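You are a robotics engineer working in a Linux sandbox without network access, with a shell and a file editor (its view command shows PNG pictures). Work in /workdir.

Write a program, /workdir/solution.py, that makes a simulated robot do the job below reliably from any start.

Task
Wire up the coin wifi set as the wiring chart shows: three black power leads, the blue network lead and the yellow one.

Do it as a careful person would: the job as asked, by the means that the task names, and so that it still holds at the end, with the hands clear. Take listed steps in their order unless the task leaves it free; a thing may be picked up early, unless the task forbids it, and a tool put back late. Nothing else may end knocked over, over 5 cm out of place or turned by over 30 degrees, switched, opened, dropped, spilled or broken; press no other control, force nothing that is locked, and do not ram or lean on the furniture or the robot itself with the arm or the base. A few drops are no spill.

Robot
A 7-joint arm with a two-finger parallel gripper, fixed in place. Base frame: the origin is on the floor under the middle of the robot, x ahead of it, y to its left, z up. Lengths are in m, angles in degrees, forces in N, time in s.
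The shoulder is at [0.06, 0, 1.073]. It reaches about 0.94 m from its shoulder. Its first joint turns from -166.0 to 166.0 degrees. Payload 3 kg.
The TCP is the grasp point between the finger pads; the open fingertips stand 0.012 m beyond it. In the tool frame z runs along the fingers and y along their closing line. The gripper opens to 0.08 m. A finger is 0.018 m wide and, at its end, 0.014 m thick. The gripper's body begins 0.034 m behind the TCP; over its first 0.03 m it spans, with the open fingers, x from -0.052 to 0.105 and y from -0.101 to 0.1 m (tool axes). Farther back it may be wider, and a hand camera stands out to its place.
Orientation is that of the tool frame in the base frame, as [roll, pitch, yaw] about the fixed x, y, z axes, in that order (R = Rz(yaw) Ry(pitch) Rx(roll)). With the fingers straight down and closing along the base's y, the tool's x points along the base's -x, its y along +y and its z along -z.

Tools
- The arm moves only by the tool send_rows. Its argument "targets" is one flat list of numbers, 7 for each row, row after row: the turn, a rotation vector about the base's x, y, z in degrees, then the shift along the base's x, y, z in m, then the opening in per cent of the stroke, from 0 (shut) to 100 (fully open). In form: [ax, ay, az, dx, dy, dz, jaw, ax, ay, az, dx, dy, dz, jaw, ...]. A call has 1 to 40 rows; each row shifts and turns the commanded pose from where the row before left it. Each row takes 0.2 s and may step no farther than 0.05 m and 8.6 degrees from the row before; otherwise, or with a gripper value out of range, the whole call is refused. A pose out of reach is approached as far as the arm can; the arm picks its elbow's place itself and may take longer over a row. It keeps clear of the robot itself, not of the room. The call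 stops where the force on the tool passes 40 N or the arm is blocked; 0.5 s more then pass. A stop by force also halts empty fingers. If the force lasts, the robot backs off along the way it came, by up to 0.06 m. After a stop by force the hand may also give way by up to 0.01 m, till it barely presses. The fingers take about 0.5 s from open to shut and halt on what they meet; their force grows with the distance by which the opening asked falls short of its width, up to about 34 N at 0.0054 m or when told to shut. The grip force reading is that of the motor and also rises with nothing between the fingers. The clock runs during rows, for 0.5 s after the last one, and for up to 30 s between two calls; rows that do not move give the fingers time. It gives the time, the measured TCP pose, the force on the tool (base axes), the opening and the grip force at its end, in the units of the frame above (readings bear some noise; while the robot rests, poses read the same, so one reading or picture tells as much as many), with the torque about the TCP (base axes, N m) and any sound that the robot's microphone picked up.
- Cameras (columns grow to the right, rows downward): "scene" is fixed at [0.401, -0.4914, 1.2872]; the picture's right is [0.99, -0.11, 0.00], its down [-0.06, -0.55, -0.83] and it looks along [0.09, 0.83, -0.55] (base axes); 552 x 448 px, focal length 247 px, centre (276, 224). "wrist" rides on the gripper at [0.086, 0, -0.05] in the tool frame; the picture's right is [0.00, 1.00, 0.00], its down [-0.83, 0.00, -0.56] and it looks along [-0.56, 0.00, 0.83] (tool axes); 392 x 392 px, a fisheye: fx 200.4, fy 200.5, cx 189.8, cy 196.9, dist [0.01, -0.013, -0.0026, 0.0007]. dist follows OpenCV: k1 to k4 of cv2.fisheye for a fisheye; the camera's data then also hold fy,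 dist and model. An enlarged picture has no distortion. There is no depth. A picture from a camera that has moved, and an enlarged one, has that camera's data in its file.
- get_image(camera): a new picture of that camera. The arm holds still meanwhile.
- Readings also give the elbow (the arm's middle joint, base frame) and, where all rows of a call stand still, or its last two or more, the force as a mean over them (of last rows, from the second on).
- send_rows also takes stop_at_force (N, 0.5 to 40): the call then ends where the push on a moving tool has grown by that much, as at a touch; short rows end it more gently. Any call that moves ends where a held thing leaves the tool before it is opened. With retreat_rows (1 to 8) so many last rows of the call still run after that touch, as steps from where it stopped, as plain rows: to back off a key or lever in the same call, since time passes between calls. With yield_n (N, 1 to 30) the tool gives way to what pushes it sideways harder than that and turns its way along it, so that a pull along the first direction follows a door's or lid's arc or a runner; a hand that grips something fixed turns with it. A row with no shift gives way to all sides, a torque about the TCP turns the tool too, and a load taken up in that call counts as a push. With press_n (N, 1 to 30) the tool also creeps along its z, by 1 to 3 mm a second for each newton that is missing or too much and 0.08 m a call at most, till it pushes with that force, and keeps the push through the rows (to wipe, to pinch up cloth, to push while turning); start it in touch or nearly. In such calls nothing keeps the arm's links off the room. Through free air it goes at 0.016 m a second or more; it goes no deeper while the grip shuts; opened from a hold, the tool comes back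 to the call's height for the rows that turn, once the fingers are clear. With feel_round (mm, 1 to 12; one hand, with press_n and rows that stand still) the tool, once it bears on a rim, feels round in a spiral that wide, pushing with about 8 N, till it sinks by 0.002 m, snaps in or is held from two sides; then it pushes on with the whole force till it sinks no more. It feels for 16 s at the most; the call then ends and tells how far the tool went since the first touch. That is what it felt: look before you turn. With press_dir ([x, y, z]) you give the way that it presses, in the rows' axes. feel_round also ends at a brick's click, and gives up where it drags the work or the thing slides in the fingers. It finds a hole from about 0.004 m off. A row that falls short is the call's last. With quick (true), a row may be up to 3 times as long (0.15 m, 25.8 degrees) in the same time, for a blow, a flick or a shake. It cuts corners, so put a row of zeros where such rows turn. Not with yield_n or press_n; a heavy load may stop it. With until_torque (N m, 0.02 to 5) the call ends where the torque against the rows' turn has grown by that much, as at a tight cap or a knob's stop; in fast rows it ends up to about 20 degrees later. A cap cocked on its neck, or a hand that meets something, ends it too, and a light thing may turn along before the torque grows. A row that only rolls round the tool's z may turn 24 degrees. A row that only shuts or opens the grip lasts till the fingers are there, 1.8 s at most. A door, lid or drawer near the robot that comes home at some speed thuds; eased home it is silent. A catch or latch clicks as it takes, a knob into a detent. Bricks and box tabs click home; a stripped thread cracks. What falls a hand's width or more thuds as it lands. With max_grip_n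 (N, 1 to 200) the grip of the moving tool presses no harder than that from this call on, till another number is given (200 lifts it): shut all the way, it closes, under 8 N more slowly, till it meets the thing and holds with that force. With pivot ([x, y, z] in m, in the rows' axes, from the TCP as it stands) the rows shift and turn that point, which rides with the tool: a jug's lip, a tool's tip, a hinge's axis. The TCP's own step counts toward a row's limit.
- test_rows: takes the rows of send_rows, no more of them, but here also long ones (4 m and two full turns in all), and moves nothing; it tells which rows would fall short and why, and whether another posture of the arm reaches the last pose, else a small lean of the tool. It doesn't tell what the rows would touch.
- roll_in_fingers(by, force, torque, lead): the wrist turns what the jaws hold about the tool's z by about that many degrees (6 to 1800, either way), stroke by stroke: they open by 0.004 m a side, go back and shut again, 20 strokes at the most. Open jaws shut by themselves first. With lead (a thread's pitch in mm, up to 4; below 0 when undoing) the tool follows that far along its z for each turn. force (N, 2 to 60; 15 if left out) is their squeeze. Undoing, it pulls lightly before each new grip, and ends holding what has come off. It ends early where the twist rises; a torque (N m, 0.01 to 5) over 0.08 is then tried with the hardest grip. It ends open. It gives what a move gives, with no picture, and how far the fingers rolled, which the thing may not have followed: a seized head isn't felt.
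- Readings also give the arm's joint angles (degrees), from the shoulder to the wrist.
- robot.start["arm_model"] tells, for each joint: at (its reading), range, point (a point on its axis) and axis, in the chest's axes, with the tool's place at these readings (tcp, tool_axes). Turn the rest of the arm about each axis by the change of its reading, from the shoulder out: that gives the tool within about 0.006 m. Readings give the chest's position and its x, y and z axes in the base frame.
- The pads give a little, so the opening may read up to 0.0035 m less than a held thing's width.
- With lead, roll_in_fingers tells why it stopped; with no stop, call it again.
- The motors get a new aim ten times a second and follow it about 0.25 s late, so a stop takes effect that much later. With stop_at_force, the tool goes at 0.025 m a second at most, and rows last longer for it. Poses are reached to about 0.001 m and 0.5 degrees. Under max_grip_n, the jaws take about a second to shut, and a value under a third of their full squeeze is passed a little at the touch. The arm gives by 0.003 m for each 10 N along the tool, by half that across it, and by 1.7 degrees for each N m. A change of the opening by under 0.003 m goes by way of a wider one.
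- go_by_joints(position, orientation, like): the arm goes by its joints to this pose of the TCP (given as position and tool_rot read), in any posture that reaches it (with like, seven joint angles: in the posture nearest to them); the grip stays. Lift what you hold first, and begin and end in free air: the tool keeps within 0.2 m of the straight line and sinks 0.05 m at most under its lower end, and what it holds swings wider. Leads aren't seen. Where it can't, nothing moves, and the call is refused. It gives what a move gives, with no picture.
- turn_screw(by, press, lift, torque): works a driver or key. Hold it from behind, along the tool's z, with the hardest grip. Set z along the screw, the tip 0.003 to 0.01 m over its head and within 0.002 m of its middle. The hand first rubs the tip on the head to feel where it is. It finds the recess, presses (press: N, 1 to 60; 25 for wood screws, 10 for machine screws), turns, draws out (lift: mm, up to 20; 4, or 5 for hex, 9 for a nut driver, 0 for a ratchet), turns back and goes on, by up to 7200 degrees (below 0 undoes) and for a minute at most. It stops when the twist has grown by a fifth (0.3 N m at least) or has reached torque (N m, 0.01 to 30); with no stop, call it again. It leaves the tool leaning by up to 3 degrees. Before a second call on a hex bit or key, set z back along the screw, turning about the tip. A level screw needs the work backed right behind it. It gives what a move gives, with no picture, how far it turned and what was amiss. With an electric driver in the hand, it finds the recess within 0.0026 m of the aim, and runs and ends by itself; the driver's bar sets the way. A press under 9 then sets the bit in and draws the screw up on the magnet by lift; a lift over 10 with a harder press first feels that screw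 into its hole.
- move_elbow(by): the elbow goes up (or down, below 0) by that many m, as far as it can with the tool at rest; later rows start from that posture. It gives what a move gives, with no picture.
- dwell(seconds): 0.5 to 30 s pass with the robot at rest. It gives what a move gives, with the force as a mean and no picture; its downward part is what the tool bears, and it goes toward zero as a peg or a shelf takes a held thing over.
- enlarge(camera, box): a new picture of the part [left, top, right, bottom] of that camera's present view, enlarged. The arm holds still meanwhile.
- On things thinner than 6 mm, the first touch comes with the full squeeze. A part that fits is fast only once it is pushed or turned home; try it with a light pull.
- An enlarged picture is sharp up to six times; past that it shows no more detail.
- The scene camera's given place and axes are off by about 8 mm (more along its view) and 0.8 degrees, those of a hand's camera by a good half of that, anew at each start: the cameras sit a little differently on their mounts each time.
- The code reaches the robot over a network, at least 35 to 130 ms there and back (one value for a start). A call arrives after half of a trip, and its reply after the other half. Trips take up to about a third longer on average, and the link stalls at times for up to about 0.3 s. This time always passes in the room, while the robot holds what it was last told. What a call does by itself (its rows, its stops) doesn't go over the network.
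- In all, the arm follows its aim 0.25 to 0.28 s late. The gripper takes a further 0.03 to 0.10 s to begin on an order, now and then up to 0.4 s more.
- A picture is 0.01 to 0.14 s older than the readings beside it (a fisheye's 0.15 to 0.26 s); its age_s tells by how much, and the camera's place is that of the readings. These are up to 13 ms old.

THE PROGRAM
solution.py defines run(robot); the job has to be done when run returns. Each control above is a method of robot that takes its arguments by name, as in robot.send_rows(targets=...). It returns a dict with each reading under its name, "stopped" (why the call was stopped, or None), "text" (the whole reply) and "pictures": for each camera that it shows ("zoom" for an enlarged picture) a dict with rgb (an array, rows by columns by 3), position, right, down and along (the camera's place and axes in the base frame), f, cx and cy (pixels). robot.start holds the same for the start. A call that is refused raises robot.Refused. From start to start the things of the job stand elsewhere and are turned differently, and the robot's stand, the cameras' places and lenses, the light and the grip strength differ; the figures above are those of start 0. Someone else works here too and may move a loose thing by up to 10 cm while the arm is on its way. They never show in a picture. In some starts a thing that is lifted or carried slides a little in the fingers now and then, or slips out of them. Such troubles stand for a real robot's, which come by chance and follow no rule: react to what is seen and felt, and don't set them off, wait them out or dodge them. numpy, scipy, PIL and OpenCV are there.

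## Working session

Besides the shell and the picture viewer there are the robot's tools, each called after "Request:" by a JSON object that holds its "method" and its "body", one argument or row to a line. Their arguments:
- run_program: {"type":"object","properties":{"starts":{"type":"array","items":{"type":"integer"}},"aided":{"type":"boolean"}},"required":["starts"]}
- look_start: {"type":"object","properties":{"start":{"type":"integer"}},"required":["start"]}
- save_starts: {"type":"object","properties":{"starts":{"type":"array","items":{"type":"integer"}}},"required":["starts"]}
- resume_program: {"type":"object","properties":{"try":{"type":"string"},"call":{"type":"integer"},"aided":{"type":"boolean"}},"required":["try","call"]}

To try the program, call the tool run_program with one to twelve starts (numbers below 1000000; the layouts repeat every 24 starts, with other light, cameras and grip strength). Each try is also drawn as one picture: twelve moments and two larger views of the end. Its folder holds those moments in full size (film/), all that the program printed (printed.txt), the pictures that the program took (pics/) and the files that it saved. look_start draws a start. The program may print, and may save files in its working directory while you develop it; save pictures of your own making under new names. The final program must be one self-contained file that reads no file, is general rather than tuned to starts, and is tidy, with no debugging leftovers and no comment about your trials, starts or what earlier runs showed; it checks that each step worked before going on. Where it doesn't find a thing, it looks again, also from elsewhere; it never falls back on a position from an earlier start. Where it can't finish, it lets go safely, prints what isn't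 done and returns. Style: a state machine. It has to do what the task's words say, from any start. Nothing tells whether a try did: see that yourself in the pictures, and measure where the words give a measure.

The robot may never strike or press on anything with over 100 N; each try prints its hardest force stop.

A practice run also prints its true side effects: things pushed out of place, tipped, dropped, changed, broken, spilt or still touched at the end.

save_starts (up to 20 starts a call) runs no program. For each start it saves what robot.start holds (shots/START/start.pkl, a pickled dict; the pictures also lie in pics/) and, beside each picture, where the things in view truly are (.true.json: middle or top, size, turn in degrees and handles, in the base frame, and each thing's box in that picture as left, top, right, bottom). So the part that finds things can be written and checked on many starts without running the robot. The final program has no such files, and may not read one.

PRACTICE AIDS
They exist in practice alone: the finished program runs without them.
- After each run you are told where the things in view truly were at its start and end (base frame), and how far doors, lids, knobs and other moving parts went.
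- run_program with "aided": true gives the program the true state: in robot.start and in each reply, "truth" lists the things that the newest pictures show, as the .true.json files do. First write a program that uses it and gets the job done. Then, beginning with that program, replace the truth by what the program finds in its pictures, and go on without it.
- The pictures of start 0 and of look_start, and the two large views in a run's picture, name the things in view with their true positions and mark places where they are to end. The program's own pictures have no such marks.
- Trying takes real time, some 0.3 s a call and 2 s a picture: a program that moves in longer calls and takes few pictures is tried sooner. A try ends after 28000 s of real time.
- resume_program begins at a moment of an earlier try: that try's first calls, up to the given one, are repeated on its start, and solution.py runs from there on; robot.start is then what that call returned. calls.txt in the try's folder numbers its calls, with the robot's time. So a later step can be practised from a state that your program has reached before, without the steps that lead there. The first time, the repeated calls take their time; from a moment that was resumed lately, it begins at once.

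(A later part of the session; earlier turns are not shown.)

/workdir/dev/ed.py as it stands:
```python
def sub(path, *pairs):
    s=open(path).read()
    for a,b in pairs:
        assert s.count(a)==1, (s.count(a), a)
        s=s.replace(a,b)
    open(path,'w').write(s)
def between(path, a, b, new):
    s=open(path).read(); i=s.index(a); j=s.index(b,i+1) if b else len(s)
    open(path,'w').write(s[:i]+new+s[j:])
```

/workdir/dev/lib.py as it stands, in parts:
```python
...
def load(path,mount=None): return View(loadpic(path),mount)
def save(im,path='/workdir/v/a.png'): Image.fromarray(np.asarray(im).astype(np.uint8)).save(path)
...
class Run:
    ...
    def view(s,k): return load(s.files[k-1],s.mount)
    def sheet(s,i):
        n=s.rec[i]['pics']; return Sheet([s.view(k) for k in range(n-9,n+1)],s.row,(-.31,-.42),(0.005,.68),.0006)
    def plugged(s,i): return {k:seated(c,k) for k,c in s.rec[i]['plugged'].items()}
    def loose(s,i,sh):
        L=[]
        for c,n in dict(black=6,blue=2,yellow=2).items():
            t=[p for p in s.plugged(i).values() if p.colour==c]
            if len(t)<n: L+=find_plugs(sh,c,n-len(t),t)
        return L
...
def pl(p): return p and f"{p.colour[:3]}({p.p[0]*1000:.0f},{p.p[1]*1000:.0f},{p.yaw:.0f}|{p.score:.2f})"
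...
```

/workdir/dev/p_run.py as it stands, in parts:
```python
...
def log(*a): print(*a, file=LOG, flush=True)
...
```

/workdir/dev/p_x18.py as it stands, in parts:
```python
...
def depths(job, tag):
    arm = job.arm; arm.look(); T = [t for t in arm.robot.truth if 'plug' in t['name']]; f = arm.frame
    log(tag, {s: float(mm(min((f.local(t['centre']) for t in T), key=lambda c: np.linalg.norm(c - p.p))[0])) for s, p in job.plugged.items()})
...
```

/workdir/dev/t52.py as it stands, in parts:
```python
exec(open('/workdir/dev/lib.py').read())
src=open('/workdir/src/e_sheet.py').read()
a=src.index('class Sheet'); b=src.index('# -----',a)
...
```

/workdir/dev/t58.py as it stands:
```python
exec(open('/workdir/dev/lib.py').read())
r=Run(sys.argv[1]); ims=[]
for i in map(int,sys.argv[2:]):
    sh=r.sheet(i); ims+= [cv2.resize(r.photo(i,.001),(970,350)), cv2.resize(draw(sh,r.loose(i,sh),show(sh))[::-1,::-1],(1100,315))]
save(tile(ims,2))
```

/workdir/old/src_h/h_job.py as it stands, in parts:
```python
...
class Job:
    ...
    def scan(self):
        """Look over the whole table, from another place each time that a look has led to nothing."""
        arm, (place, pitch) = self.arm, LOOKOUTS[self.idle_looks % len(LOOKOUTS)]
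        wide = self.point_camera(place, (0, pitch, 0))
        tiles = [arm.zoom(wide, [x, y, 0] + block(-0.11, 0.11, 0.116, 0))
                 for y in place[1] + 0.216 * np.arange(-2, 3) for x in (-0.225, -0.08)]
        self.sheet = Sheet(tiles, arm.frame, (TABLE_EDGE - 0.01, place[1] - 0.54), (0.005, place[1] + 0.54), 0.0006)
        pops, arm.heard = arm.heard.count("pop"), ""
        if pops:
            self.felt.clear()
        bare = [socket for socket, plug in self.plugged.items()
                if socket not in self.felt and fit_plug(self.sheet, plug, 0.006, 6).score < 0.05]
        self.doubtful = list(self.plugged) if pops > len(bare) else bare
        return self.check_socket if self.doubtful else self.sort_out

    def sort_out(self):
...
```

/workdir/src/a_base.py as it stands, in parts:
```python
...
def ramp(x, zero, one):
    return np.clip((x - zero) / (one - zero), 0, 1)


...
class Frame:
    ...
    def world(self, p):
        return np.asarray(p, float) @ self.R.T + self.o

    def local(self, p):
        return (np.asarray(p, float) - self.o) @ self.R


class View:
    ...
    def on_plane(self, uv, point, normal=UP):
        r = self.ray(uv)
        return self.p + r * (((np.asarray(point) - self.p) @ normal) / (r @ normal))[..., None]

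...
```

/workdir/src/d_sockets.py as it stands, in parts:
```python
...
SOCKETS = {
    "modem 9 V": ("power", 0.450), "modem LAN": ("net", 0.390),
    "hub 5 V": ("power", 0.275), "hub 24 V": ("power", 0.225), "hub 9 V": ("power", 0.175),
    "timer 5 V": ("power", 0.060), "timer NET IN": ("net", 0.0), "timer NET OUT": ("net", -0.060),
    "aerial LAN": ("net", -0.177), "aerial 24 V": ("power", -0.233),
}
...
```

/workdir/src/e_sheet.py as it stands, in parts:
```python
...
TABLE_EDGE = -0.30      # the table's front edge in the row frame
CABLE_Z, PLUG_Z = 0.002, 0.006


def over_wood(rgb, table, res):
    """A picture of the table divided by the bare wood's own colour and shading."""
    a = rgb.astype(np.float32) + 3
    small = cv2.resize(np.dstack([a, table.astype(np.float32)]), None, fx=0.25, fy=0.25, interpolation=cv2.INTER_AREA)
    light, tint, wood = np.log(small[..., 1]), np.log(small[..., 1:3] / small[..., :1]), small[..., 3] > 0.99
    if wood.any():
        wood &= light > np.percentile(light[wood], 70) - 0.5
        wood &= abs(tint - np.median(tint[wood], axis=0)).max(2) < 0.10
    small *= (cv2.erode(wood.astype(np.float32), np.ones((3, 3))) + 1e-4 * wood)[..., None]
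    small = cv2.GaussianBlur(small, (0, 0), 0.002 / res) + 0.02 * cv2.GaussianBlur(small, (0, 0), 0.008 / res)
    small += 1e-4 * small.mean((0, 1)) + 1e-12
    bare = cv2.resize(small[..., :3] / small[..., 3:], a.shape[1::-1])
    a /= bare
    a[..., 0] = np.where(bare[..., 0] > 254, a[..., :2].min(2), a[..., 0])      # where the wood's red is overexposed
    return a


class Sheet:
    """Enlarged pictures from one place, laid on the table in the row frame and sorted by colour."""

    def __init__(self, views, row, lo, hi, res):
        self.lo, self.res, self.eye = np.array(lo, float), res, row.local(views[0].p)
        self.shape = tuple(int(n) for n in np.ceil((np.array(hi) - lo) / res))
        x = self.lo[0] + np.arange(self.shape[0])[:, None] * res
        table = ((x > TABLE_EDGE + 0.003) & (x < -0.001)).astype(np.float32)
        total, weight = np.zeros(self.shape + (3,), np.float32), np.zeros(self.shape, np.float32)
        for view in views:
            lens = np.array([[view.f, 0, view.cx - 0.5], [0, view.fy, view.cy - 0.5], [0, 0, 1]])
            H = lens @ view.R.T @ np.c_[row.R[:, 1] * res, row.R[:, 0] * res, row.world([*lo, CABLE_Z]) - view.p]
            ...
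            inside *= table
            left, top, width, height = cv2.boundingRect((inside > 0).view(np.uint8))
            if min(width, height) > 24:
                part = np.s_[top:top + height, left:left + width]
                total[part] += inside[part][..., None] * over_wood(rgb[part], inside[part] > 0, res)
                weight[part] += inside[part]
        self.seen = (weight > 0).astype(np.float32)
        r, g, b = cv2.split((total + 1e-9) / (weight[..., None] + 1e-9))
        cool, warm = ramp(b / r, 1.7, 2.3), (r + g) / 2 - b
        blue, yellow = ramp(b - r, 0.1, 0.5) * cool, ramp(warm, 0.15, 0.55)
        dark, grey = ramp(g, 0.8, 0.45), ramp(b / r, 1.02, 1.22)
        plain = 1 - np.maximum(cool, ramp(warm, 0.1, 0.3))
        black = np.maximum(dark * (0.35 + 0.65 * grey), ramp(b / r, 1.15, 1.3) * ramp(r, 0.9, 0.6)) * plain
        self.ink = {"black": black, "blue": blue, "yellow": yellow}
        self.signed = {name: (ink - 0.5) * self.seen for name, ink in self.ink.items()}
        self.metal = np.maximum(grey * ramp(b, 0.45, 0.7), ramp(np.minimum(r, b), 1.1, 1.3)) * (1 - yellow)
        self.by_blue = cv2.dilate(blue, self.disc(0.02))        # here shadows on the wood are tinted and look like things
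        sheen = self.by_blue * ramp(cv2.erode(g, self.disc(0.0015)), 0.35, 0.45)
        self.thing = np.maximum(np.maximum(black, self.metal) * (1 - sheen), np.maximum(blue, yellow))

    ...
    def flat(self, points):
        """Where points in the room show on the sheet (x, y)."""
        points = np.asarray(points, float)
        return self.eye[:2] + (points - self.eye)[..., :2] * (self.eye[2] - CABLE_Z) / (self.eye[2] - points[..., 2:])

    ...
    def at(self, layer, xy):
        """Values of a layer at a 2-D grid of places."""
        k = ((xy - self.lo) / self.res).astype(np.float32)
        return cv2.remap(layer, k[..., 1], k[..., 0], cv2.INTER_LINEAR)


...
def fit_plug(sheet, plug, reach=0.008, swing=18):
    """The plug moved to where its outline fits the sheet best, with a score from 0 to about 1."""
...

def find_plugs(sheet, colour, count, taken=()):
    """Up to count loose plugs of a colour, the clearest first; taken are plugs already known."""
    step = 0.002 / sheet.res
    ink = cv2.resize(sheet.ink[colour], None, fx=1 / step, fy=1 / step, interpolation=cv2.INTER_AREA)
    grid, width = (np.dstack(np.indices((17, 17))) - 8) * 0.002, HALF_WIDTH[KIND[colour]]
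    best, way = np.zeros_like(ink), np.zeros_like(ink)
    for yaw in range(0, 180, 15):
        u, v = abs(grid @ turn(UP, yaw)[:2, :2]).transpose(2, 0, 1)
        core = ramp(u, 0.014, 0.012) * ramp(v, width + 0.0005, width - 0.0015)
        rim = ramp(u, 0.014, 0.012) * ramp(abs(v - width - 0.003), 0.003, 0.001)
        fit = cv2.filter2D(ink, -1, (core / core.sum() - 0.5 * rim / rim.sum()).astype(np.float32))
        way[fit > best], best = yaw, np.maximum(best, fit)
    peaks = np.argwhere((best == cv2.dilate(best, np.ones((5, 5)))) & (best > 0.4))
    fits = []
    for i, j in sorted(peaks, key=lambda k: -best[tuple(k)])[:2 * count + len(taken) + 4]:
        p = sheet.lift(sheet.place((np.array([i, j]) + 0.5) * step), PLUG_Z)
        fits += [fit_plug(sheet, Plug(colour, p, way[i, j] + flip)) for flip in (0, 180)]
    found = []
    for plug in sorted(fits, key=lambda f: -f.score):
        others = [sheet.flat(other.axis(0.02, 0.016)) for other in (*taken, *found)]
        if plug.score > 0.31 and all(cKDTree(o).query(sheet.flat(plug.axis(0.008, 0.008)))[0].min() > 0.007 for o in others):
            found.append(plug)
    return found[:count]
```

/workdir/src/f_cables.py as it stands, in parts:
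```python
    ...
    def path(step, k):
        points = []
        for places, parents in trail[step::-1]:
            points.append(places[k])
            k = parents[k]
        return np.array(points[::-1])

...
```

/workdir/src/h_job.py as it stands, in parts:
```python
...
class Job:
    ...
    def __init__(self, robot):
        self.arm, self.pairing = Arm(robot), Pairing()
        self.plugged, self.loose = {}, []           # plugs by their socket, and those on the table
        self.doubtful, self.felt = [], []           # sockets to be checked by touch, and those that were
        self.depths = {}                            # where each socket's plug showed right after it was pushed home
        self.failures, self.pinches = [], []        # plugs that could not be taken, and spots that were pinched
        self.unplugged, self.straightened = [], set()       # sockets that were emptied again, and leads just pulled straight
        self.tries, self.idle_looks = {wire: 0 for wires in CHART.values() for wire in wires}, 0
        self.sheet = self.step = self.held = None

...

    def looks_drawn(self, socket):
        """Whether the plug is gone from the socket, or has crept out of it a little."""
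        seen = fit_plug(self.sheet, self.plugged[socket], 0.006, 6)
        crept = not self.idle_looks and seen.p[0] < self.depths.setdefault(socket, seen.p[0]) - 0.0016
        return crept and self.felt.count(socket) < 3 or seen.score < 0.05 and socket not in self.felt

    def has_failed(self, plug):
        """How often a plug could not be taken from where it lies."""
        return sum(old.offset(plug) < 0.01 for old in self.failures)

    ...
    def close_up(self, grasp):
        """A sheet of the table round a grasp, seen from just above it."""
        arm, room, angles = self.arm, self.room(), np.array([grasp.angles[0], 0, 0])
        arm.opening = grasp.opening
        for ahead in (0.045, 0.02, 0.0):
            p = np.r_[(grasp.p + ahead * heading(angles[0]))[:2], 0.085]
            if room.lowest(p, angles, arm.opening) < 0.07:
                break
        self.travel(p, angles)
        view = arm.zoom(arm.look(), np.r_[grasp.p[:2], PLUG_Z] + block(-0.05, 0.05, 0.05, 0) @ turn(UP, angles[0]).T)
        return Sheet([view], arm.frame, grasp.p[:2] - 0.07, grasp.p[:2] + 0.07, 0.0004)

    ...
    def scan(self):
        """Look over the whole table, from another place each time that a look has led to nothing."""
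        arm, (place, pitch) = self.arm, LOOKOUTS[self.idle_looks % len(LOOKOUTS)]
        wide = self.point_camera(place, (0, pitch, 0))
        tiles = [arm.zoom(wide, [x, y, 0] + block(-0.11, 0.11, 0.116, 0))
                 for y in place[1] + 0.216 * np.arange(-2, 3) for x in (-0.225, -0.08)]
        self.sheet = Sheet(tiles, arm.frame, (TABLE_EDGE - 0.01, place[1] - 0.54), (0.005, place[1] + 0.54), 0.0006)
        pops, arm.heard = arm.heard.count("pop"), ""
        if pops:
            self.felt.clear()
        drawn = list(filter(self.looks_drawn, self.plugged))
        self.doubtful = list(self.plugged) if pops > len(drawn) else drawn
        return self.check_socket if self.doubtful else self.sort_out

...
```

View /workdir/v/a.png

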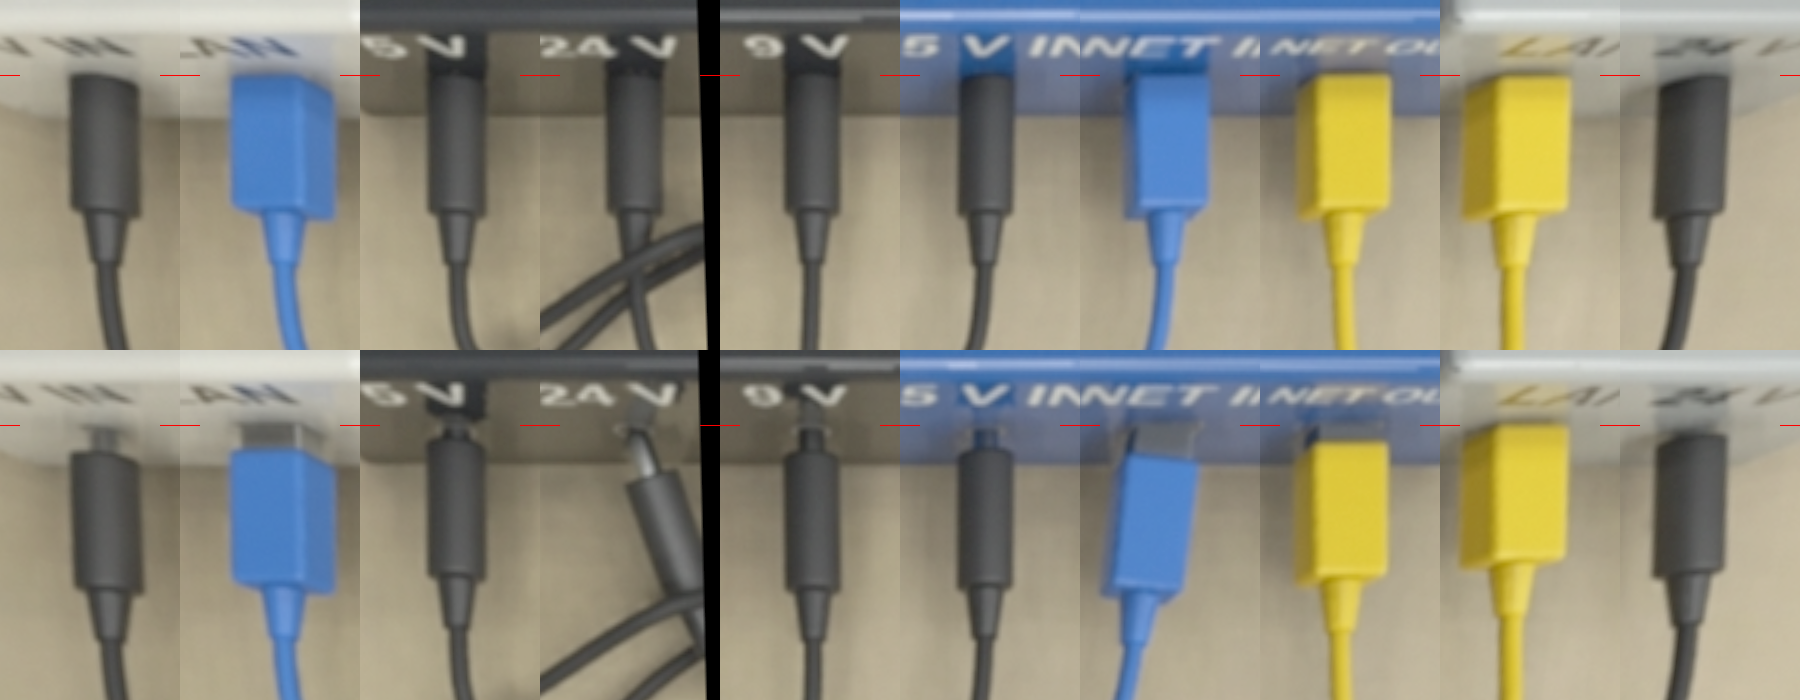

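```bash
cd /workdir && cat > dev/t59.py <<'E'
exec(open('/workdir/dev/lib.py').read())
out=[]
u, v = np.meshgrid(-np.arange(0, 0.024, 0.0003), np.arange(-0.012, 0.0121, 0.0003))
for d in sys.argv[2:]:
    if not os.path.exists(d+'/rec.pkl'): continue
    r=Run(os.path.basename(d)); n=len(r.rec); idx=list(range(n) if '56' in d or '043' in d else (n//2,n-3,n-1))
    if '043_start50' in d:
        x=dict(r.rec[10]); x['pics']+=14; x['call']=652; x['truth']=[dict(name='plug',centre=r.row.world([a/1000,SOCKETS[s][1],.025])) for s,a in {'aerial 24 V': -14.9, 'hub 5 V': -16.2, 'timer 5 V': -18.4, 'modem 9 V': -18.4, 'hub 9 V': -19.1, 'modem LAN': -16.2, 'hub 24 V': -22.5, 'timer NET IN': -18.4, 'timer NET OUT': -14.9, 'aerial LAN': -11.3}.items()]; r.rec.append(x); idx.append(n)
    for i in idx:
        x=r.rec[i]
        if not x['plugged']: continue
        sh=r.sheet(i); T=[t for t in x['truth'] if 'plug' in t['name']]
        for s,p in r.plugged(i).items():
            t=min(T,key=lambda t:np.linalg.norm(r.row.local(t['centre'])-p.p))
            out.append((os.path.basename(d),i,x['call'],s,(r.row.local(t['centre'])-p.p)*1000,sh.at(sh.ink[p.colour],sh.flat(p.p+np.dstack([u,v,0*u])))))
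pickle.dump(out,open(sys.argv[1],'wb'))
E
(python3 dev/t59.py /tmp/a1.pkl runs/035_start4* runs/035_start5[0-5] runs/043_start50 & python3 dev/t59.py /tmp/a2.pkl runs/035_start5[6-9] runs/032_start2[4-9] runs/032_start3[0-5]; wait); cat > dev/t60.py <<'E'
exec(open('/workdir/dev/lib.py').read())
O=pickle.load(open('/tmp/a1.pkl','rb'))+pickle.load(open('/tmp/a2.pkl','rb'))
def est(ink):
    width=ramp(ink,.4,.8).sum(0)*.3
    body=np.median(width[5:30]); narrow=width<body-2.0; narrow[:25]=False
    return 13.5-np.r_[narrow,True].argmax()*.3
for s in sorted({o[3] for o in O}):
    E=np.array([est(o[5])-o[4][0] for o in O if o[3]==s and abs(o[4][0])<7]); print(s,len(E),E.mean().round(1),E.std().round(1),np.percentile(E,[0,5,50,95,100]).round(1))
for k,g in itertools.groupby(O,key=lambda o:o[:3]):
    print(k[0][:3],k[0][-2:],k[2],' '.join(f"{o[3][0]}{o[3].split()[-2][-2:] if o[3][-1]=='V' else o[3][-3:]}:{o[4][0]-2*(o[3][-1]!='V'):.0f}/{est(o[5]):.1f}" for o in sorted(g,key=lambda o:o[3]) if abs(est(o[5]))>1.2 or o[4][0]-2*(o[3][-1]!='V')<-1.5))
E
python3 dev/t60.py | grep -v '^0.. .. [0-9]* $'
```

```text
aerial 24 V 78 1.2 1.0 [-0.7  0.1  1.1  2.9  3.6]
aerial LAN 27 -0.7 0.8 [-2.  -1.8 -1.   0.9  1.1]
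hub 24 V 63 0.2 1.6 [-11.6  -0.5   0.2   1.4   1.8]
hub 5 V 78 0.6 0.7 [-1.2 -0.7  0.6  1.8  2.2]
hub 9 V 74 0.1 0.8 [-2.3 -1.7  0.1  1.3  1.8]
modem 9 V 82 0.8 0.6 [-1.1 -0.1  0.9  1.8  2.4]
modem LAN 53 -0.6 0.7 [-1.8 -1.4 -0.8  0.7  1. ]
timer 5 V 76 1.0 0.9 [-1.1 -0.   0.8  2.4  5.9]
timer NET IN 51 -1.0 1.1 [-2.4 -2.1 -1.3  0.7  3.8]
timer NET OUT 33 -1.2 0.7 [-2.3 -2.1 -1.4  0.3  0.7]
035 48 429 mLAN:1/1.2
035 48 512 a24:1/1.5 mLAN:1/1.5 t IN:1/1.2
035 49 365 a24:-0/2.1
035 49 575 a24:-0/1.5 t IN:-4/-2.1
035 49 679 a24:-0/1.5 aLAN:-0/1.8 t IN:-3/-0.9 tOUT:-1/1.2
035 50 251 m9:0/1.2
035 50 376 a24:0/1.2 h24:1/-10.8 m9:0/1.2 mLAN:0/1.5
035 50 465 m9:0/1.5 mLAN:0/1.8
035 51 279 a24:1/2.7 t5:1/1.5
035 51 446 a24:1/2.4 mLAN:1/1.5 t5:1/1.5 t IN:1/1.5
035 51 533 a24:1/2.1 aLAN:-0/2.1 m9:1/1.2 mLAN:1/1.8 t5:1/1.8 t IN:1/1.5 tOUT:1/1.8
035 52 331 a24:-1/1.5 m9:-1/1.2 t5:-1/1.5
035 52 465 a24:-1/1.2 mLAN:-1/1.2 t5:-1/1.2 t IN:-2/0.6
035 52 558 a24:-1/1.5 aLAN:-1/1.5 m9:-1/1.2 mLAN:-1/1.2 t5:-1/1.2 t IN:-2/1.2 tOUT:-1/1.5
035 53 294 a24:-0/1.8 m9:0/1.5
035 53 437 a24:-0/2.1 h9:1/1.2 m9:0/1.2 mLAN:0/1.5 t IN:-0/1.2
035 53 527 a24:-0/1.5 aLAN:-0/1.5 h5:-0/1.2 m9:0/1.2 mLAN:0/1.5
035 54 338 a24:-1/2.1
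035 54 503 a24:-1/1.8
035 54 590 a24:-1/1.8 aLAN:-1/1.8 t5:-1/1.2 t IN:-1/1.2 tOUT:-1/1.5
035 55 287 a24:2/1.2 h5:1/1.2
035 55 420 a24:1/1.5 mLAN:0/1.5
035 55 512 a24:1/1.8 aLAN:1/1.2 mLAN:0/1.5
043 50 248 m9:0/1.2
043 50 356 m9:0/1.2 mLAN:0/1.2
043 50 399 mLAN:0/1.2
043 50 443 mLAN:0/1.5
043 50 492 mLAN:0/1.2
043 50 791 aLAN:0/1.5 h5:-3/-3.0 mLAN:0/1.2 t5:0/1.2
043 50 821 aLAN:0/1.2 h5:-3/-2.7 m9:0/1.2 mLAN:-1/1.2
043 50 876 a24:0/1.2 aLAN:0/1.2 h5:-3/-2.4 h9:0/-1.8 m9:0/1.2
043 50 905 a24:0/1.2 aLAN:0/1.2 h5:-3/-2.7 h9:-1/-1.5 m9:0/1.2 mLAN:-1/1.2
043 50 933 a24:0/1.2 aLAN:0/1.2 h5:-3/-2.7 m9:0/1.2
043 50 974 aLAN:0/1.2 h5:-3/-2.7 m9:0/1.2 t5:0/1.2
043 50 1022 h5:-3/-3.0
043 50 652 h24:-9/3.3 h5:-3/-2.7 h9:-6/-5.1 m9:-5/-4.5 mLAN:-5/-3.9 t5:-5/-4.2 t IN:-7/-6.0 tOUT:-3/-3.0
035 56 132 m9:-4/-4.5
035 56 178 m9:0/1.2
035 56 228 m9:0/1.2
035 56 293 m9:-2/-0.6
035 56 325 m9:-5/-4.2
035 56 372 h9:0/1.2 m9:-5/-3.6
035 56 414 m9:-5/-3.6
035 56 453 h5:0/1.2 h9:0/-1.8 m9:-5/-3.9 t5:0/1.2
035 56 494 a24:0/1.5 h9:0/-1.8 m9:-5/-3.9
035 56 536 a24:0/1.5 h9:0/-2.1 m9:-5/-4.2
035 56 577 a24:0/1.5 m9:-5/-4.5 mLAN:0/1.2 t5:0/1.2
035 56 617 a24:0/1.5 m9:-5/-4.8 mLAN:0/1.2
035 56 669 a24:0/1.8 m9:-5/-4.8 mLAN:0/1.2
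035 56 713 a24:0/1.8 aLAN:0/1.5 m9:-5/-4.8 mLAN:0/1.2
035 58 347 a24:1/1.2 t5:0/6.0
035 58 586 a24:0/1.5 h5:0/1.2 mLAN:0/1.2 t IN:0/1.2 tOUT:1/1.2
035 58 677 a24:0/1.5 aLAN:0/1.8 h5:0/1.2 h9:1/1.2 m9:0/1.2 mLAN:0/1.2 t5:1/1.8 t IN:0/6.0 tOUT:1/1.2
035 59 287 a24:1/1.5 t5:1/1.2
035 59 447 a24:1/1.8
035 59 537 a24:1/2.1 aLAN:0/1.8 mLAN:0/1.5 t5:1/1.5 t IN:1/1.5 tOUT:1/1.8
032 24 315 a24:-1/1.5 m9:-1/1.2 t5:-1/1.5
032 24 513 a24:-1/1.8 h5:-1/1.2 m9:-1/1.2 mLAN:-1/1.5 t5:-0/1.5
032 24 583 a24:-1/1.5 aLAN:-1/1.8 h5:-1/1.2 h9:-0/1.2 m9:-1/1.5 mLAN:-1/1.8 t5:-0/1.5 t IN:-1/1.5 tOUT:-1/1.2
032 25 533 a24:-0/1.2 mLAN:-1/1.2 t IN:-4/-1.2
032 25 615 t IN:-4/-1.8
032 26 255 a24:0/1.2 h5:0/1.2 m9:0/1.2 t5:0/1.2
032 26 379 a24:0/1.2 mLAN:0/1.2
032 26 469 a24:0/1.2 m9:0/1.2 mLAN:0/1.2
032 27 315 a24:-0/2.4 h5:-1/1.2 t5:-1/1.5
032 27 492 a24:-0/2.1 mLAN:-1/1.5 t5:-1/1.2
032 27 579 a24:-0/2.4 aLAN:-1/1.5 h24:-1/1.2 h5:-1/1.2 h9:-1/1.2 m9:-1/1.2 mLAN:-1/1.8 t5:-1/1.8 t IN:-0/1.2 tOUT:-0/1.5
032 28 425 mLAN:1/1.5 t5:1/1.2
032 28 522 h5:1/1.2 mLAN:1/1.5 t5:1/1.5
032 31 329 a24:-0/1.8 t5:-0/1.5
032 31 473 a24:-0/1.8 mLAN:-1/1.5 t5:-0/1.2 t IN:0/1.5
032 31 567 a24:-0/1.2 mLAN:-1/1.5 t5:-0/1.5
032 34 449 a24:-2/-0.9 h24:-2/-1.5 h5:0/1.5 h9:0/1.2 m9:1/1.5 mLAN:-0/2.4 t5:0/1.2 t IN:-0/1.8
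032 34 774 h5:0/1.2 m9:1/1.5 mLAN:-0/2.7
032 34 864 h24:0/1.2 h5:0/1.2 m9:1/2.1 mLAN:-0/2.7 t5:-0/1.2
032 35 322 a24:2/2.1 h5:1/1.2 m9:1/1.2 t5:1/1.5
032 35 523 a24:2/2.1 h24:1/1.2 h5:1/1.5 h9:1/1.2 m9:1/1.2 mLAN:1/1.5 t5:1/1.2 t IN:1/1.2
032 35 612 a24:2/2.1 aLAN:1/1.5 m9:1/1.2 mLAN:1/1.2 t5:1/1.5
```

```bash
cd /workdir && cat > /tmp/e3.py <<'E'
exec(open('/workdir/dev/ed.py').read())
sub('src/e_sheet.py',
('def __init__(self, views, row, lo, hi, res):','def __init__(self, views, row, lo, hi, res, boost=None):'),
('''        cool, warm = ramp(b / r''','''        self.boost = boost or colour_boost(r, g, b)
        r, b = g * (r / g) ** self.boost, g * (b / g) ** self.boost
        cool, warm = ramp(b / r'''),
('''class Sheet:
''','''def colour_boost(r, g, b):
    """By how much a camera's pale colours are to be strengthened, going by how far the black leads' tint is off the wood's."""
    tint = np.median(np.r_[(b / r)[g < 0.42], 1.25])
    return float(np.log(1.25) / np.log(np.clip(tint, 1.08, 1.25)))


class Sheet:
'''),
('''def find_plugs(''','''def depth_in_socket(sheet, plug):
    """How far ahead of a seated plug's place the shoulder of its body shows; below 0 it stands out."""
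    u, v = np.meshgrid(np.arange(0, -0.024, -0.0003), np.arange(-0.012, 0.0121, 0.0003))
    ink = sheet.at(sheet.ink[plug.colour], sheet.flat(plug.p + np.dstack([u, v, 0 * u])))
    width = ramp(ink, 0.4, 0.8).sum(0) * 0.0003
    narrow = (width < np.median(width[5:30]) - 0.002) & (u[0] < -0.007)
    return 0.013 + np.r_[u[0, narrow], -0.024][0]


def find_plugs('''))
between('src/h_job.py','    def looks_drawn(','    def has_failed(','''    def has_crept(self, socket):
        """Whether a pull on its cable has drawn a plug out a little since it was pushed home."""
        depth = depth_in_socket(self.sheet, self.plugged[socket])
        self.depths[socket] = min(max(self.depths.get(socket, depth), depth), 0)
        return depth < self.depths[socket] - 0.0014

''')
sub('src/h_job.py',
('''        drawn = list(filter(self.looks_drawn, self.plugged))
        self.doubtful = list(self.plugged) if pops > len(drawn) else drawn
''','''        bare = [socket for socket, plug in self.plugged.items()
                if socket not in self.felt and fit_plug(self.sheet, plug, 0.006, 6).score < 0.05]
        self.doubtful = [socket for socket in self.plugged
                         if self.has_crept(socket) and self.felt.count(socket) < 3 or socket in bare or pops > len(bare)]
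'''),
("# where each socket's plug showed right after it was pushed home","# how deep the plugs showed in their sockets once they were home"),
('grasp.p[:2] + 0.07, 0.0004)','grasp.p[:2] + 0.07, 0.0004, self.sheet.boost)'))
E
python3 /tmp/e3.py; python3 dev/t58.py 043_start57 0 3; python3 - <<'E'
exec(open('/workdir/dev/lib.py').read())
r=Run('043_start57')
for i in (0,3,5,9): sh=r.sheet(i); print(sh.boost,[pl(p) for p in r.loose(i,sh)])
for d in sorted(glob.glob('/workdir/runs/03[25]_start*')):
    if '57' in d: continue
    r=Run(os.path.basename(d)); print(d[-2:],round(r.sheet(0).boost,2),end='; ')
E
```

```text
2.8994338156211055 ['bla(-94,187,-83|0.52)', 'bla(-269,134,-95|0.51)', 'bla(-229,129,-95|0.50)', 'bla(-170,31,69|0.46)', 'bla(-207,45,70|0.45)', 'bla(-55,191,-78|0.42)', 'blu(-111,106,-116|0.94)', 'blu(-147,124,-117|0.92)', 'yel(-60,4,78|0.92)', 'yel(-99,12,78|0.92)']
2.8994338156211055 ['bla(-268,134,-95|0.52)', 'bla(-229,130,-96|0.47)', 'bla(-93,186,-83|0.33)', 'blu(-147,124,-116|0.95)', 'blu(-111,106,-116|0.94)', 'yel(-61,4,78|0.91)', 'yel(-100,12,78|0.90)']
2.8994338156211055 ['bla(-155,-245,-7|0.49)', 'bla(-269,134,-97|0.48)', 'bla(-229,130,-95|0.45)', 'blu(-147,124,-116|0.95)', 'blu(-111,106,-116|0.94)', 'yel(-60,4,78|0.90)', 'yel(-99,12,77|0.90)']
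2.8994338156211055 ['bla(-251,300,128|0.38)', 'bla(-158,263,14|0.35)', 'bla(-231,130,-97|0.34)', 'blu(-112,106,-116|0.93)', 'blu(-147,124,-116|0.92)', 'yel(-99,12,77|0.92)', 'yel(-60,4,78|0.90)']
24 1.3; 25 1.31; 26 1.34; 27 1.26; 28 1.15; 31 1.34; 34 1.33; 35 1.05; 36 1.87; 37 1.4; 42 1.22; 46 1.13; 48 1.47; 49 1.56; 50 1.27; 51 1.41; 52 1.26; 53 1.68; 54 1.1; 55 1.49; 56 1.48; 58 1.55; 59 1.27; 
```

View /workdir/v/a.png

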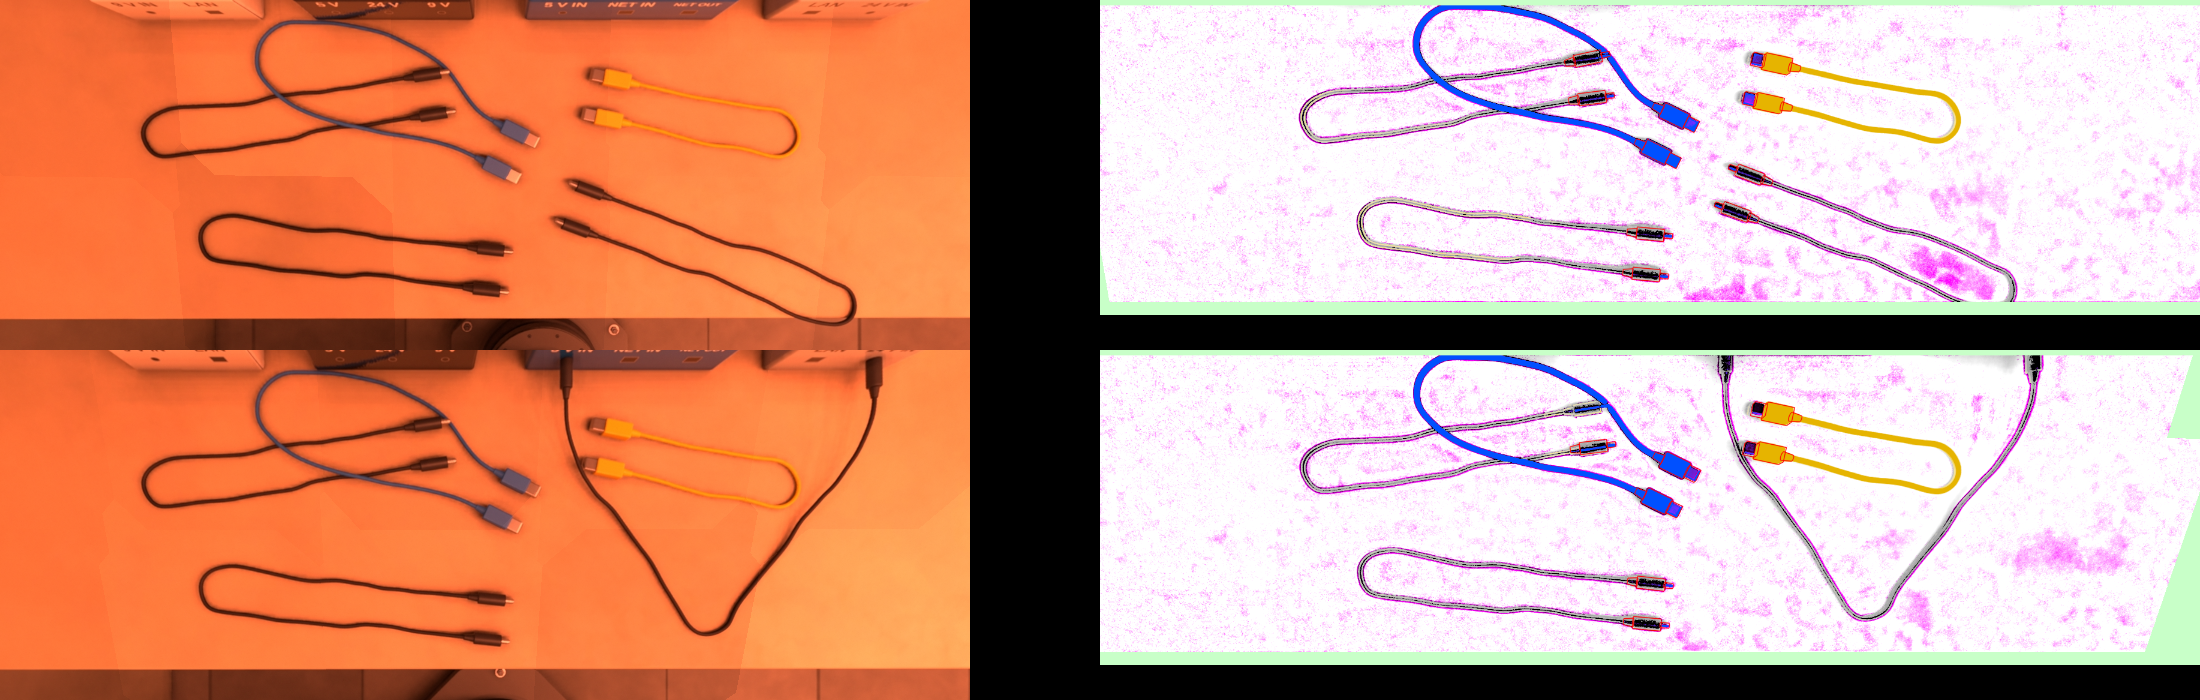

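```bash
cd /workdir && cat > /tmp/e4.py <<'E'
exec(open('/workdir/dev/ed.py').read())
between('src/e_sheet.py','def colour_boost(','class Sheet:','')
sub('src/e_sheet.py',
(', res, boost=None):',', res):'),
('''        self.boost = boost or colour_boost(r, g, b)
        r, b = g * (r / g) ** self.boost, g * (b / g) ** self.boost
''',''))
sub('src/h_job.py',(', 0.0004, self.sheet.boost)',', 0.0004)'))
E
python3 /tmp/e4.py; cp src/e_sheet.py /tmp/e_old.py; cat > dev/t61.py <<'E'
exec(open('/workdir/dev/lib.py').read())
out=[]
for d in sys.argv[2:]:
    if not os.path.exists(d+'/rec.pkl'): continue
    r=Run(os.path.basename(d)); n=len(r.rec)
    for i in range(0,n-1,2):
        x=r.rec[i]; sh=r.sheet(i); T=[t for t in x['truth'] if 'plug' in t['name']]; col=lambda t:{'p':'black','b':'blue','y':'yellow'}[t['name'][0]]
        F=[]
        for c,m in dict(black=6,blue=2,yellow=2).items():
            tk=[p for p in r.plugged(i).values() if p.colour==c]
            if len(tk)<m: F+=find_plugs(sh,c,m-len(tk)+1,tk)
        used=set()
        for t in T:
            p=r.row.local(t['centre'])
            if p[0]>-.02 and p[2]>.018: continue
            m=[f for f in F if f.colour==col(t) and np.linalg.norm((f.p-p)[:2])<.007]
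            used|=set(map(id,m)); out.append((d[-11:],i,col(t),'true',m[0].score if m else 0,np.linalg.norm((m[0].p-p)[:2]) if m else np.nan))
        out+=[(d[-11:],i,f.colour,'false',f.score,0) for f in F if id(f) not in used]
pickle.dump(out,open(sys.argv[1],'wb'))
E
cat > dev/t62.py <<'E'
import pickle,sys,numpy as np
for tag in sys.argv[1:]:
    O=sum((pickle.load(open(f'/tmp/{tag}{k}.pkl','rb')) for k in (1,2)),[]); print('==',tag)
    for c in ('black','blue','yellow'):
        S=np.array([o[4:] for o in O if o[2]==c and o[3]=='true' and '57' not in o[0]]); print(c,len(S),'missed',(S[:,0]==0).sum(),np.percentile(S[:,0],[2,5,10,25,50,90]).round(2),'err',np.nanpercentile(S[:,1]*1000,[50,90,99]).round(2),'false',[(o[0][-2:],o[1],round(o[4],2)) for o in O if o[2]==c and o[3]=='false'])
    print('57',[round(o[4],2) for o in O if '57' in o[0] and o[2]=='black' and o[3]=='true'])
E
cat > dev/reg.sh <<'E'
cd /workdir; python3 dev/t61.py /tmp/${1}1.pkl runs/035_start4* runs/035_start5[0-6] runs/043_start57 & python3 dev/t61.py /tmp/${1}2.pkl runs/035_start5[89] runs/032_start*[4-6]; wait
E
time bash dev/reg.sh old; cat > /tmp/e5.py <<'E'
exec(open('/workdir/dev/ed.py').read())
sub('src/e_sheet.py',
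('a = rgb.astype(np.float32) + 3','a = rgb.astype(np.float32) + SRGB_FOOT'),
('''bare[..., 0] > 254, a''','''bare[..., 0] > 250 + SRGB_FOOT, a'''),
('''is overexposed
    return a
''','''is overexposed
    return np.maximum(1 - (1 - a) * (WOOD + SRGB_FOOT) / (WOOD + 3), 0.01)
'''),
('''CABLE_Z, PLUG_Z = 0.002, 0.006
''','''CABLE_Z, PLUG_Z = 0.002, 0.006
SRGB_FOOT = 14          # with this added, light and colour cast merely scale a picture's values
WOOD = np.float32([175, 162, 128])      # the table in plain light, to which all pictures are brought
'''))
E
python3 /tmp/e5.py; bash dev/reg.sh new; python3 dev/t62.py old new;  python3 dev/t58.py 043_start57 0 3
```

```text
== old
black 283 missed 0 [0.47 0.5  0.58 0.72 0.76 0.84] err [1.07 1.94 2.61] false [('48', 4, np.float64(0.37)), ('34', 12, np.float64(0.35)), ('34', 14, np.float64(0.33)), ('36', 2, np.float64(0.52)), ('36', 4, np.float64(0.53)), ('36', 6, np.float64(0.53)), ('36', 8, np.float64(0.59)), ('36', 10, np.float64(0.58)), ('36', 12, np.float64(0.53)), ('36', 14, np.float64(0.53)), ('36', 16, np.float64(0.54)), ('36', 18, np.float64(0.53)), ('36', 20, np.float64(0.54)), ('36', 22, np.float64(0.53)), ('36', 24, np.float64(0.55))]
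blue 190 missed 0 [0.66 0.68 0.79 0.85 0.89 1.01] err [2.07 3.41 4.05] false []
yellow 254 missed 3 [0.5  0.7  0.73 0.84 0.93 1.01] err [2.85 3.8  4.59] false [('34', 12, np.float64(0.39)), ('34', 12, np.float64(0.37))]
57 [np.float64(0.47), 0, np.float64(0.46), np.float64(0.43), np.float64(0.45), np.float64(0.46), np.float64(0.48), 0, np.float64(0.45), np.float64(0.47), np.float64(0.43), 0, 0, np.float64(0.47), np.float64(0.48), np.float64(0.49), 0, np.float64(0.39), np.float64(0.46), 0, np.float64(0.47), 0, np.float64(0.35), 0, np.float64(0.5), 0, np.float64(0.49), np.float64(0.31), 0]
== new
black 283 missed 0 [0.48 0.53 0.63 0.73 0.77 0.85] err [1.07 1.94 2.56] false [('48', 4, np.float64(0.37)), ('24', 4, np.float64(0.34)), ('34', 12, np.float64(0.35)), ('34', 14, np.float64(0.35)), ('36', 2, np.float64(0.54)), ('36', 4, np.float64(0.56)), ('36', 6, np.float64(0.55)), ('36', 8, np.float64(0.63)), ('36', 10, np.float64(0.61)), ('36', 12, np.float64(0.56)), ('36', 14, np.float64(0.56)), ('36', 16, np.float64(0.57)), ('36', 18, np.float64(0.57)), ('36', 20, np.float64(0.57)), ('36', 22, np.float64(0.56)), ('36', 24, np.float64(0.58))]
blue 190 missed 0 [0.66 0.68 0.79 0.85 0.89 1.01] err [2.08 3.4  4.05] false []
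yellow 254 missed 3 [0.5  0.7  0.73 0.84 0.93 1.02] err [2.85 3.8  4.58] false [('34', 12, np.float64(0.39)), ('34', 12, np.float64(0.38))]
57 [np.float64(0.66), np.float64(0.49), np.float64(0.59), np.float64(0.57), np.float64(0.64), np.float64(0.65), np.float64(0.66), np.float64(0.5), np.float64(0.63), np.float64(0.65), np.float64(0.66), np.float64(0.52), np.float64(0.41), np.float64(0.63), np.float64(0.65), np.float64(0.66), np.float64(0.49), np.float64(0.55), np.float64(0.64), np.float64(0.35), np.float64(0.65), np.float64(0.5), np.float64(0.44), np.float64(0.38), np.float64(0.65), np.float64(0.46), np.float64(0.65), np.float64(0.55), np.float64(0.4)]
real	3m10.005s
user	5m33.328s
sys	0m1.448s
```

View /workdir/v/a.png

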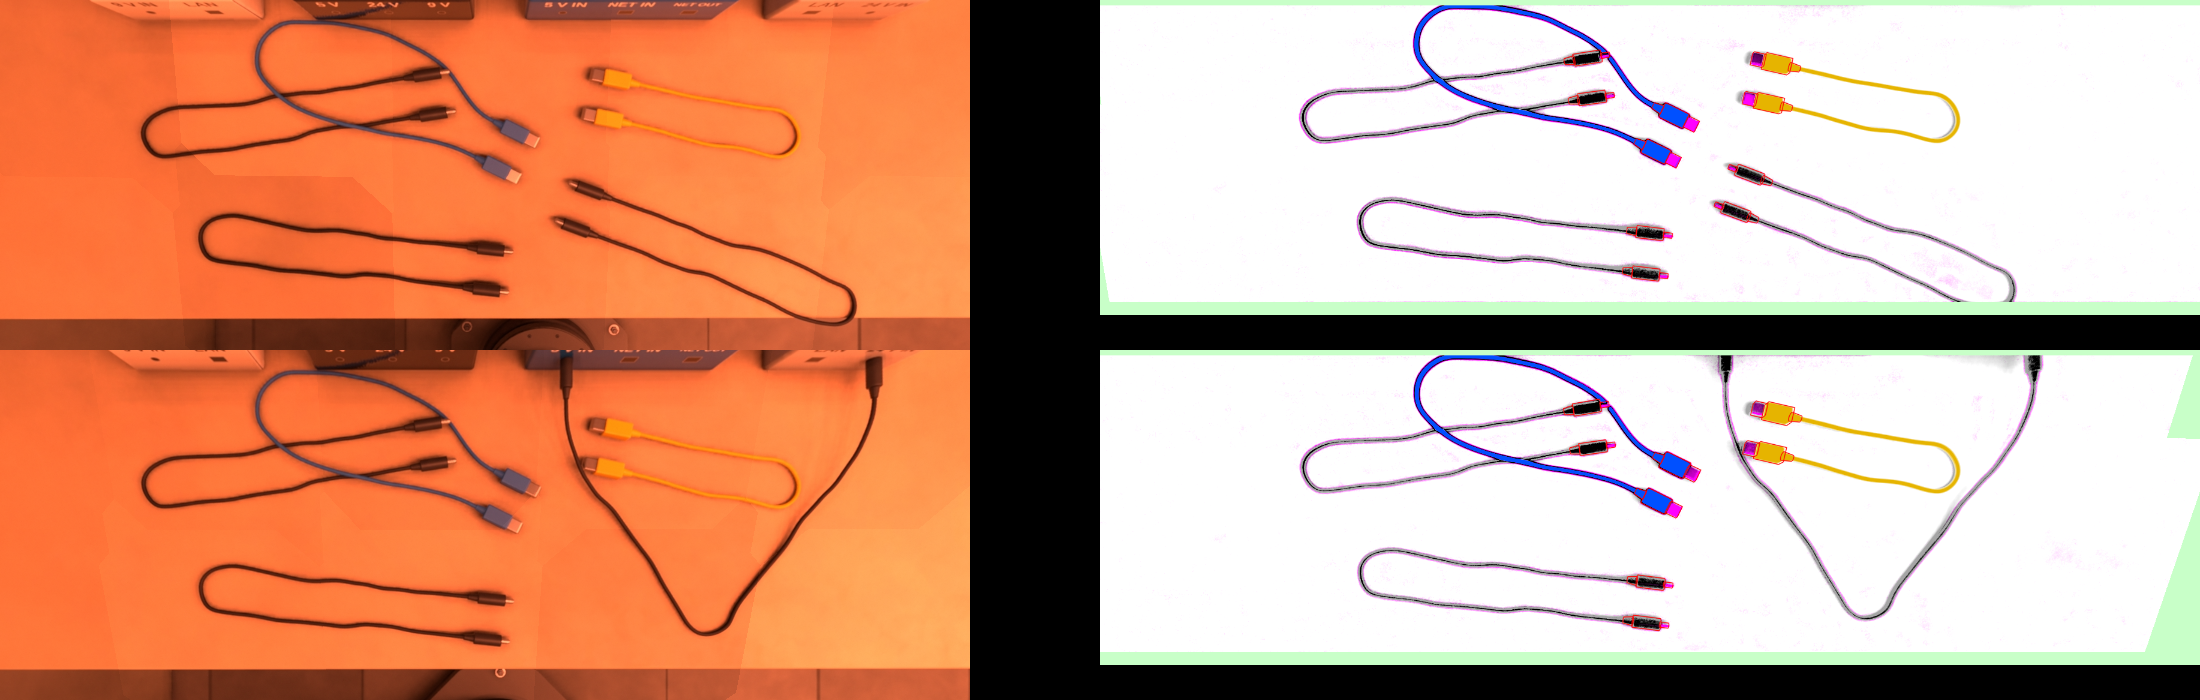

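```bash
cd /workdir && cat > dev/t63.py <<'E'
exec(open('/workdir/dev/lib.py').read())
D=[]
for d in sorted(glob.glob('/workdir/runs/03[25]_start*'))+['/workdir/runs/043_start57']:
    if not os.path.exists(d+'/rec.pkl'): continue
    r=Run(os.path.basename(d)); n=r.rec[0]['pics']; P=[];W=[]
    for k in range(n-7,n-1):
        v=r.view(k); vv,uu=np.mgrid[:392:1,:392:1]; q=r.row.local(v.on_plane(np.dstack([uu,vv]),[0,0,.74])); m=(q[...,0]>-.28)&(q[...,0]<-.03)
        a=v.rgb[m].astype(float); w=np.median(a,0); dark=a[(a[:,1]<.42*w[1])&(a[:,2]<.6*w[2])]
        if len(dark)>200: P.append(dark.mean(0)); W.append(w)
    D.append((d[-2:],np.mean(P,0),np.mean(W,0)))
for foot in (3,14,20,26,32):
    R=np.array([1-(1-(p+foot)/(w+foot))*(WOOD+foot)/(WOOD+3) for _,p,w in D]); t=R[:,2]/R[:,0]
    print(foot,'tint',t[:-1].mean().round(3),t[:-1].std().round(3),t[:-1].min().round(3),'57:',t[-1].round(3),(R[-1,2]/R[-1,1]).round(3),'g',R[:-1,1].mean().round(3),R[:-1,1].std().round(3),R[-1,1].round(3))
E
python3 dev/t63.py
```

```text
3 tint 1.141 0.022 1.094 57: 0.699 0.895 g 0.299 0.008 0.291
14 tint 1.144 0.018 1.109 57: 0.865 1.028 g 0.298 0.008 0.303
20 tint 1.146 0.019 1.102 57: 0.943 1.08 g 0.298 0.009 0.309
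26 tint 1.148 0.022 1.095 57: 1.014 1.123 g 0.297 0.01 0.315
32 tint 1.149 0.025 1.089 57: 1.079 1.158 g 0.297 0.011 0.32
```

```bash
cd /workdir && cat > /tmp/e6.py <<'E'
exec(open('/workdir/dev/ed.py').read())
sub('src/e_sheet.py',
('''        black = np.maximum(dark * (0.35 + 0.65 * grey), ramp(b / r, 1.15, 1.3) * ramp(r, 0.9, 0.6)) * plain
''','''        black = plain * np.max([dark * (0.35 + 0.65 * grey), ramp(b / r, 1.15, 1.3) * ramp(r, 0.9, 0.6),
                                0.75 * ramp(g, 0.42, 0.32)], axis=0)
'''))
E
python3 /tmp/e6.py; bash dev/reg.sh nw2; python3 dev/t62.py nw2 | sed 's/np.float64//g';  python3 dev/t58.py 043_start57 0 3; cp v/a.png v/b.png; python3 dev/t58.py 035_start49 6 12; python3 -c "
from PIL import Image; import numpy as np
Image.fromarray(np.vstack([np.array(Image.open('v/b.png')),np.array(Image.open('v/a.png'))])).save('v/a.png')"
```

```text
== nw2
black 283 missed 2 [0.43 0.47 0.56 0.66 0.71 0.86] err [1.18 2.06 2.79] false [('48', 4, (0.39)), ('49', 2, (0.31)), ('24', 4, (0.33)), ('25', 2, (0.32)), ('34', 12, (0.36)), ('34', 14, (0.37)), ('36', 2, (0.51)), ('36', 4, (0.55)), ('36', 6, (0.56)), ('36', 8, (0.63)), ('36', 10, (0.61)), ('36', 12, (0.57)), ('36', 14, (0.56)), ('36', 16, (0.57)), ('36', 18, (0.57)), ('36', 20, (0.58)), ('36', 22, (0.56)), ('36', 24, (0.58))]
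blue 190 missed 0 [0.66 0.68 0.79 0.85 0.89 1.01] err [2.08 3.4  4.05] false []
yellow 254 missed 3 [0.5  0.7  0.73 0.84 0.93 1.02] err [2.85 3.8  4.58] false [('34', 12, (0.39)), ('34', 12, (0.38))]
57 [(0.82), (0.65), (0.6), (0.61), (0.66), (0.7), (0.76), (0.63), (0.65), (0.7), (0.8), (0.66), (0.42), (0.67), (0.7), (0.77), (0.63), (0.61), (0.66), (0.42), (0.79), (0.65), (0.46), (0.44), (0.81), (0.6), (0.78), (0.7), (0.56)]
```

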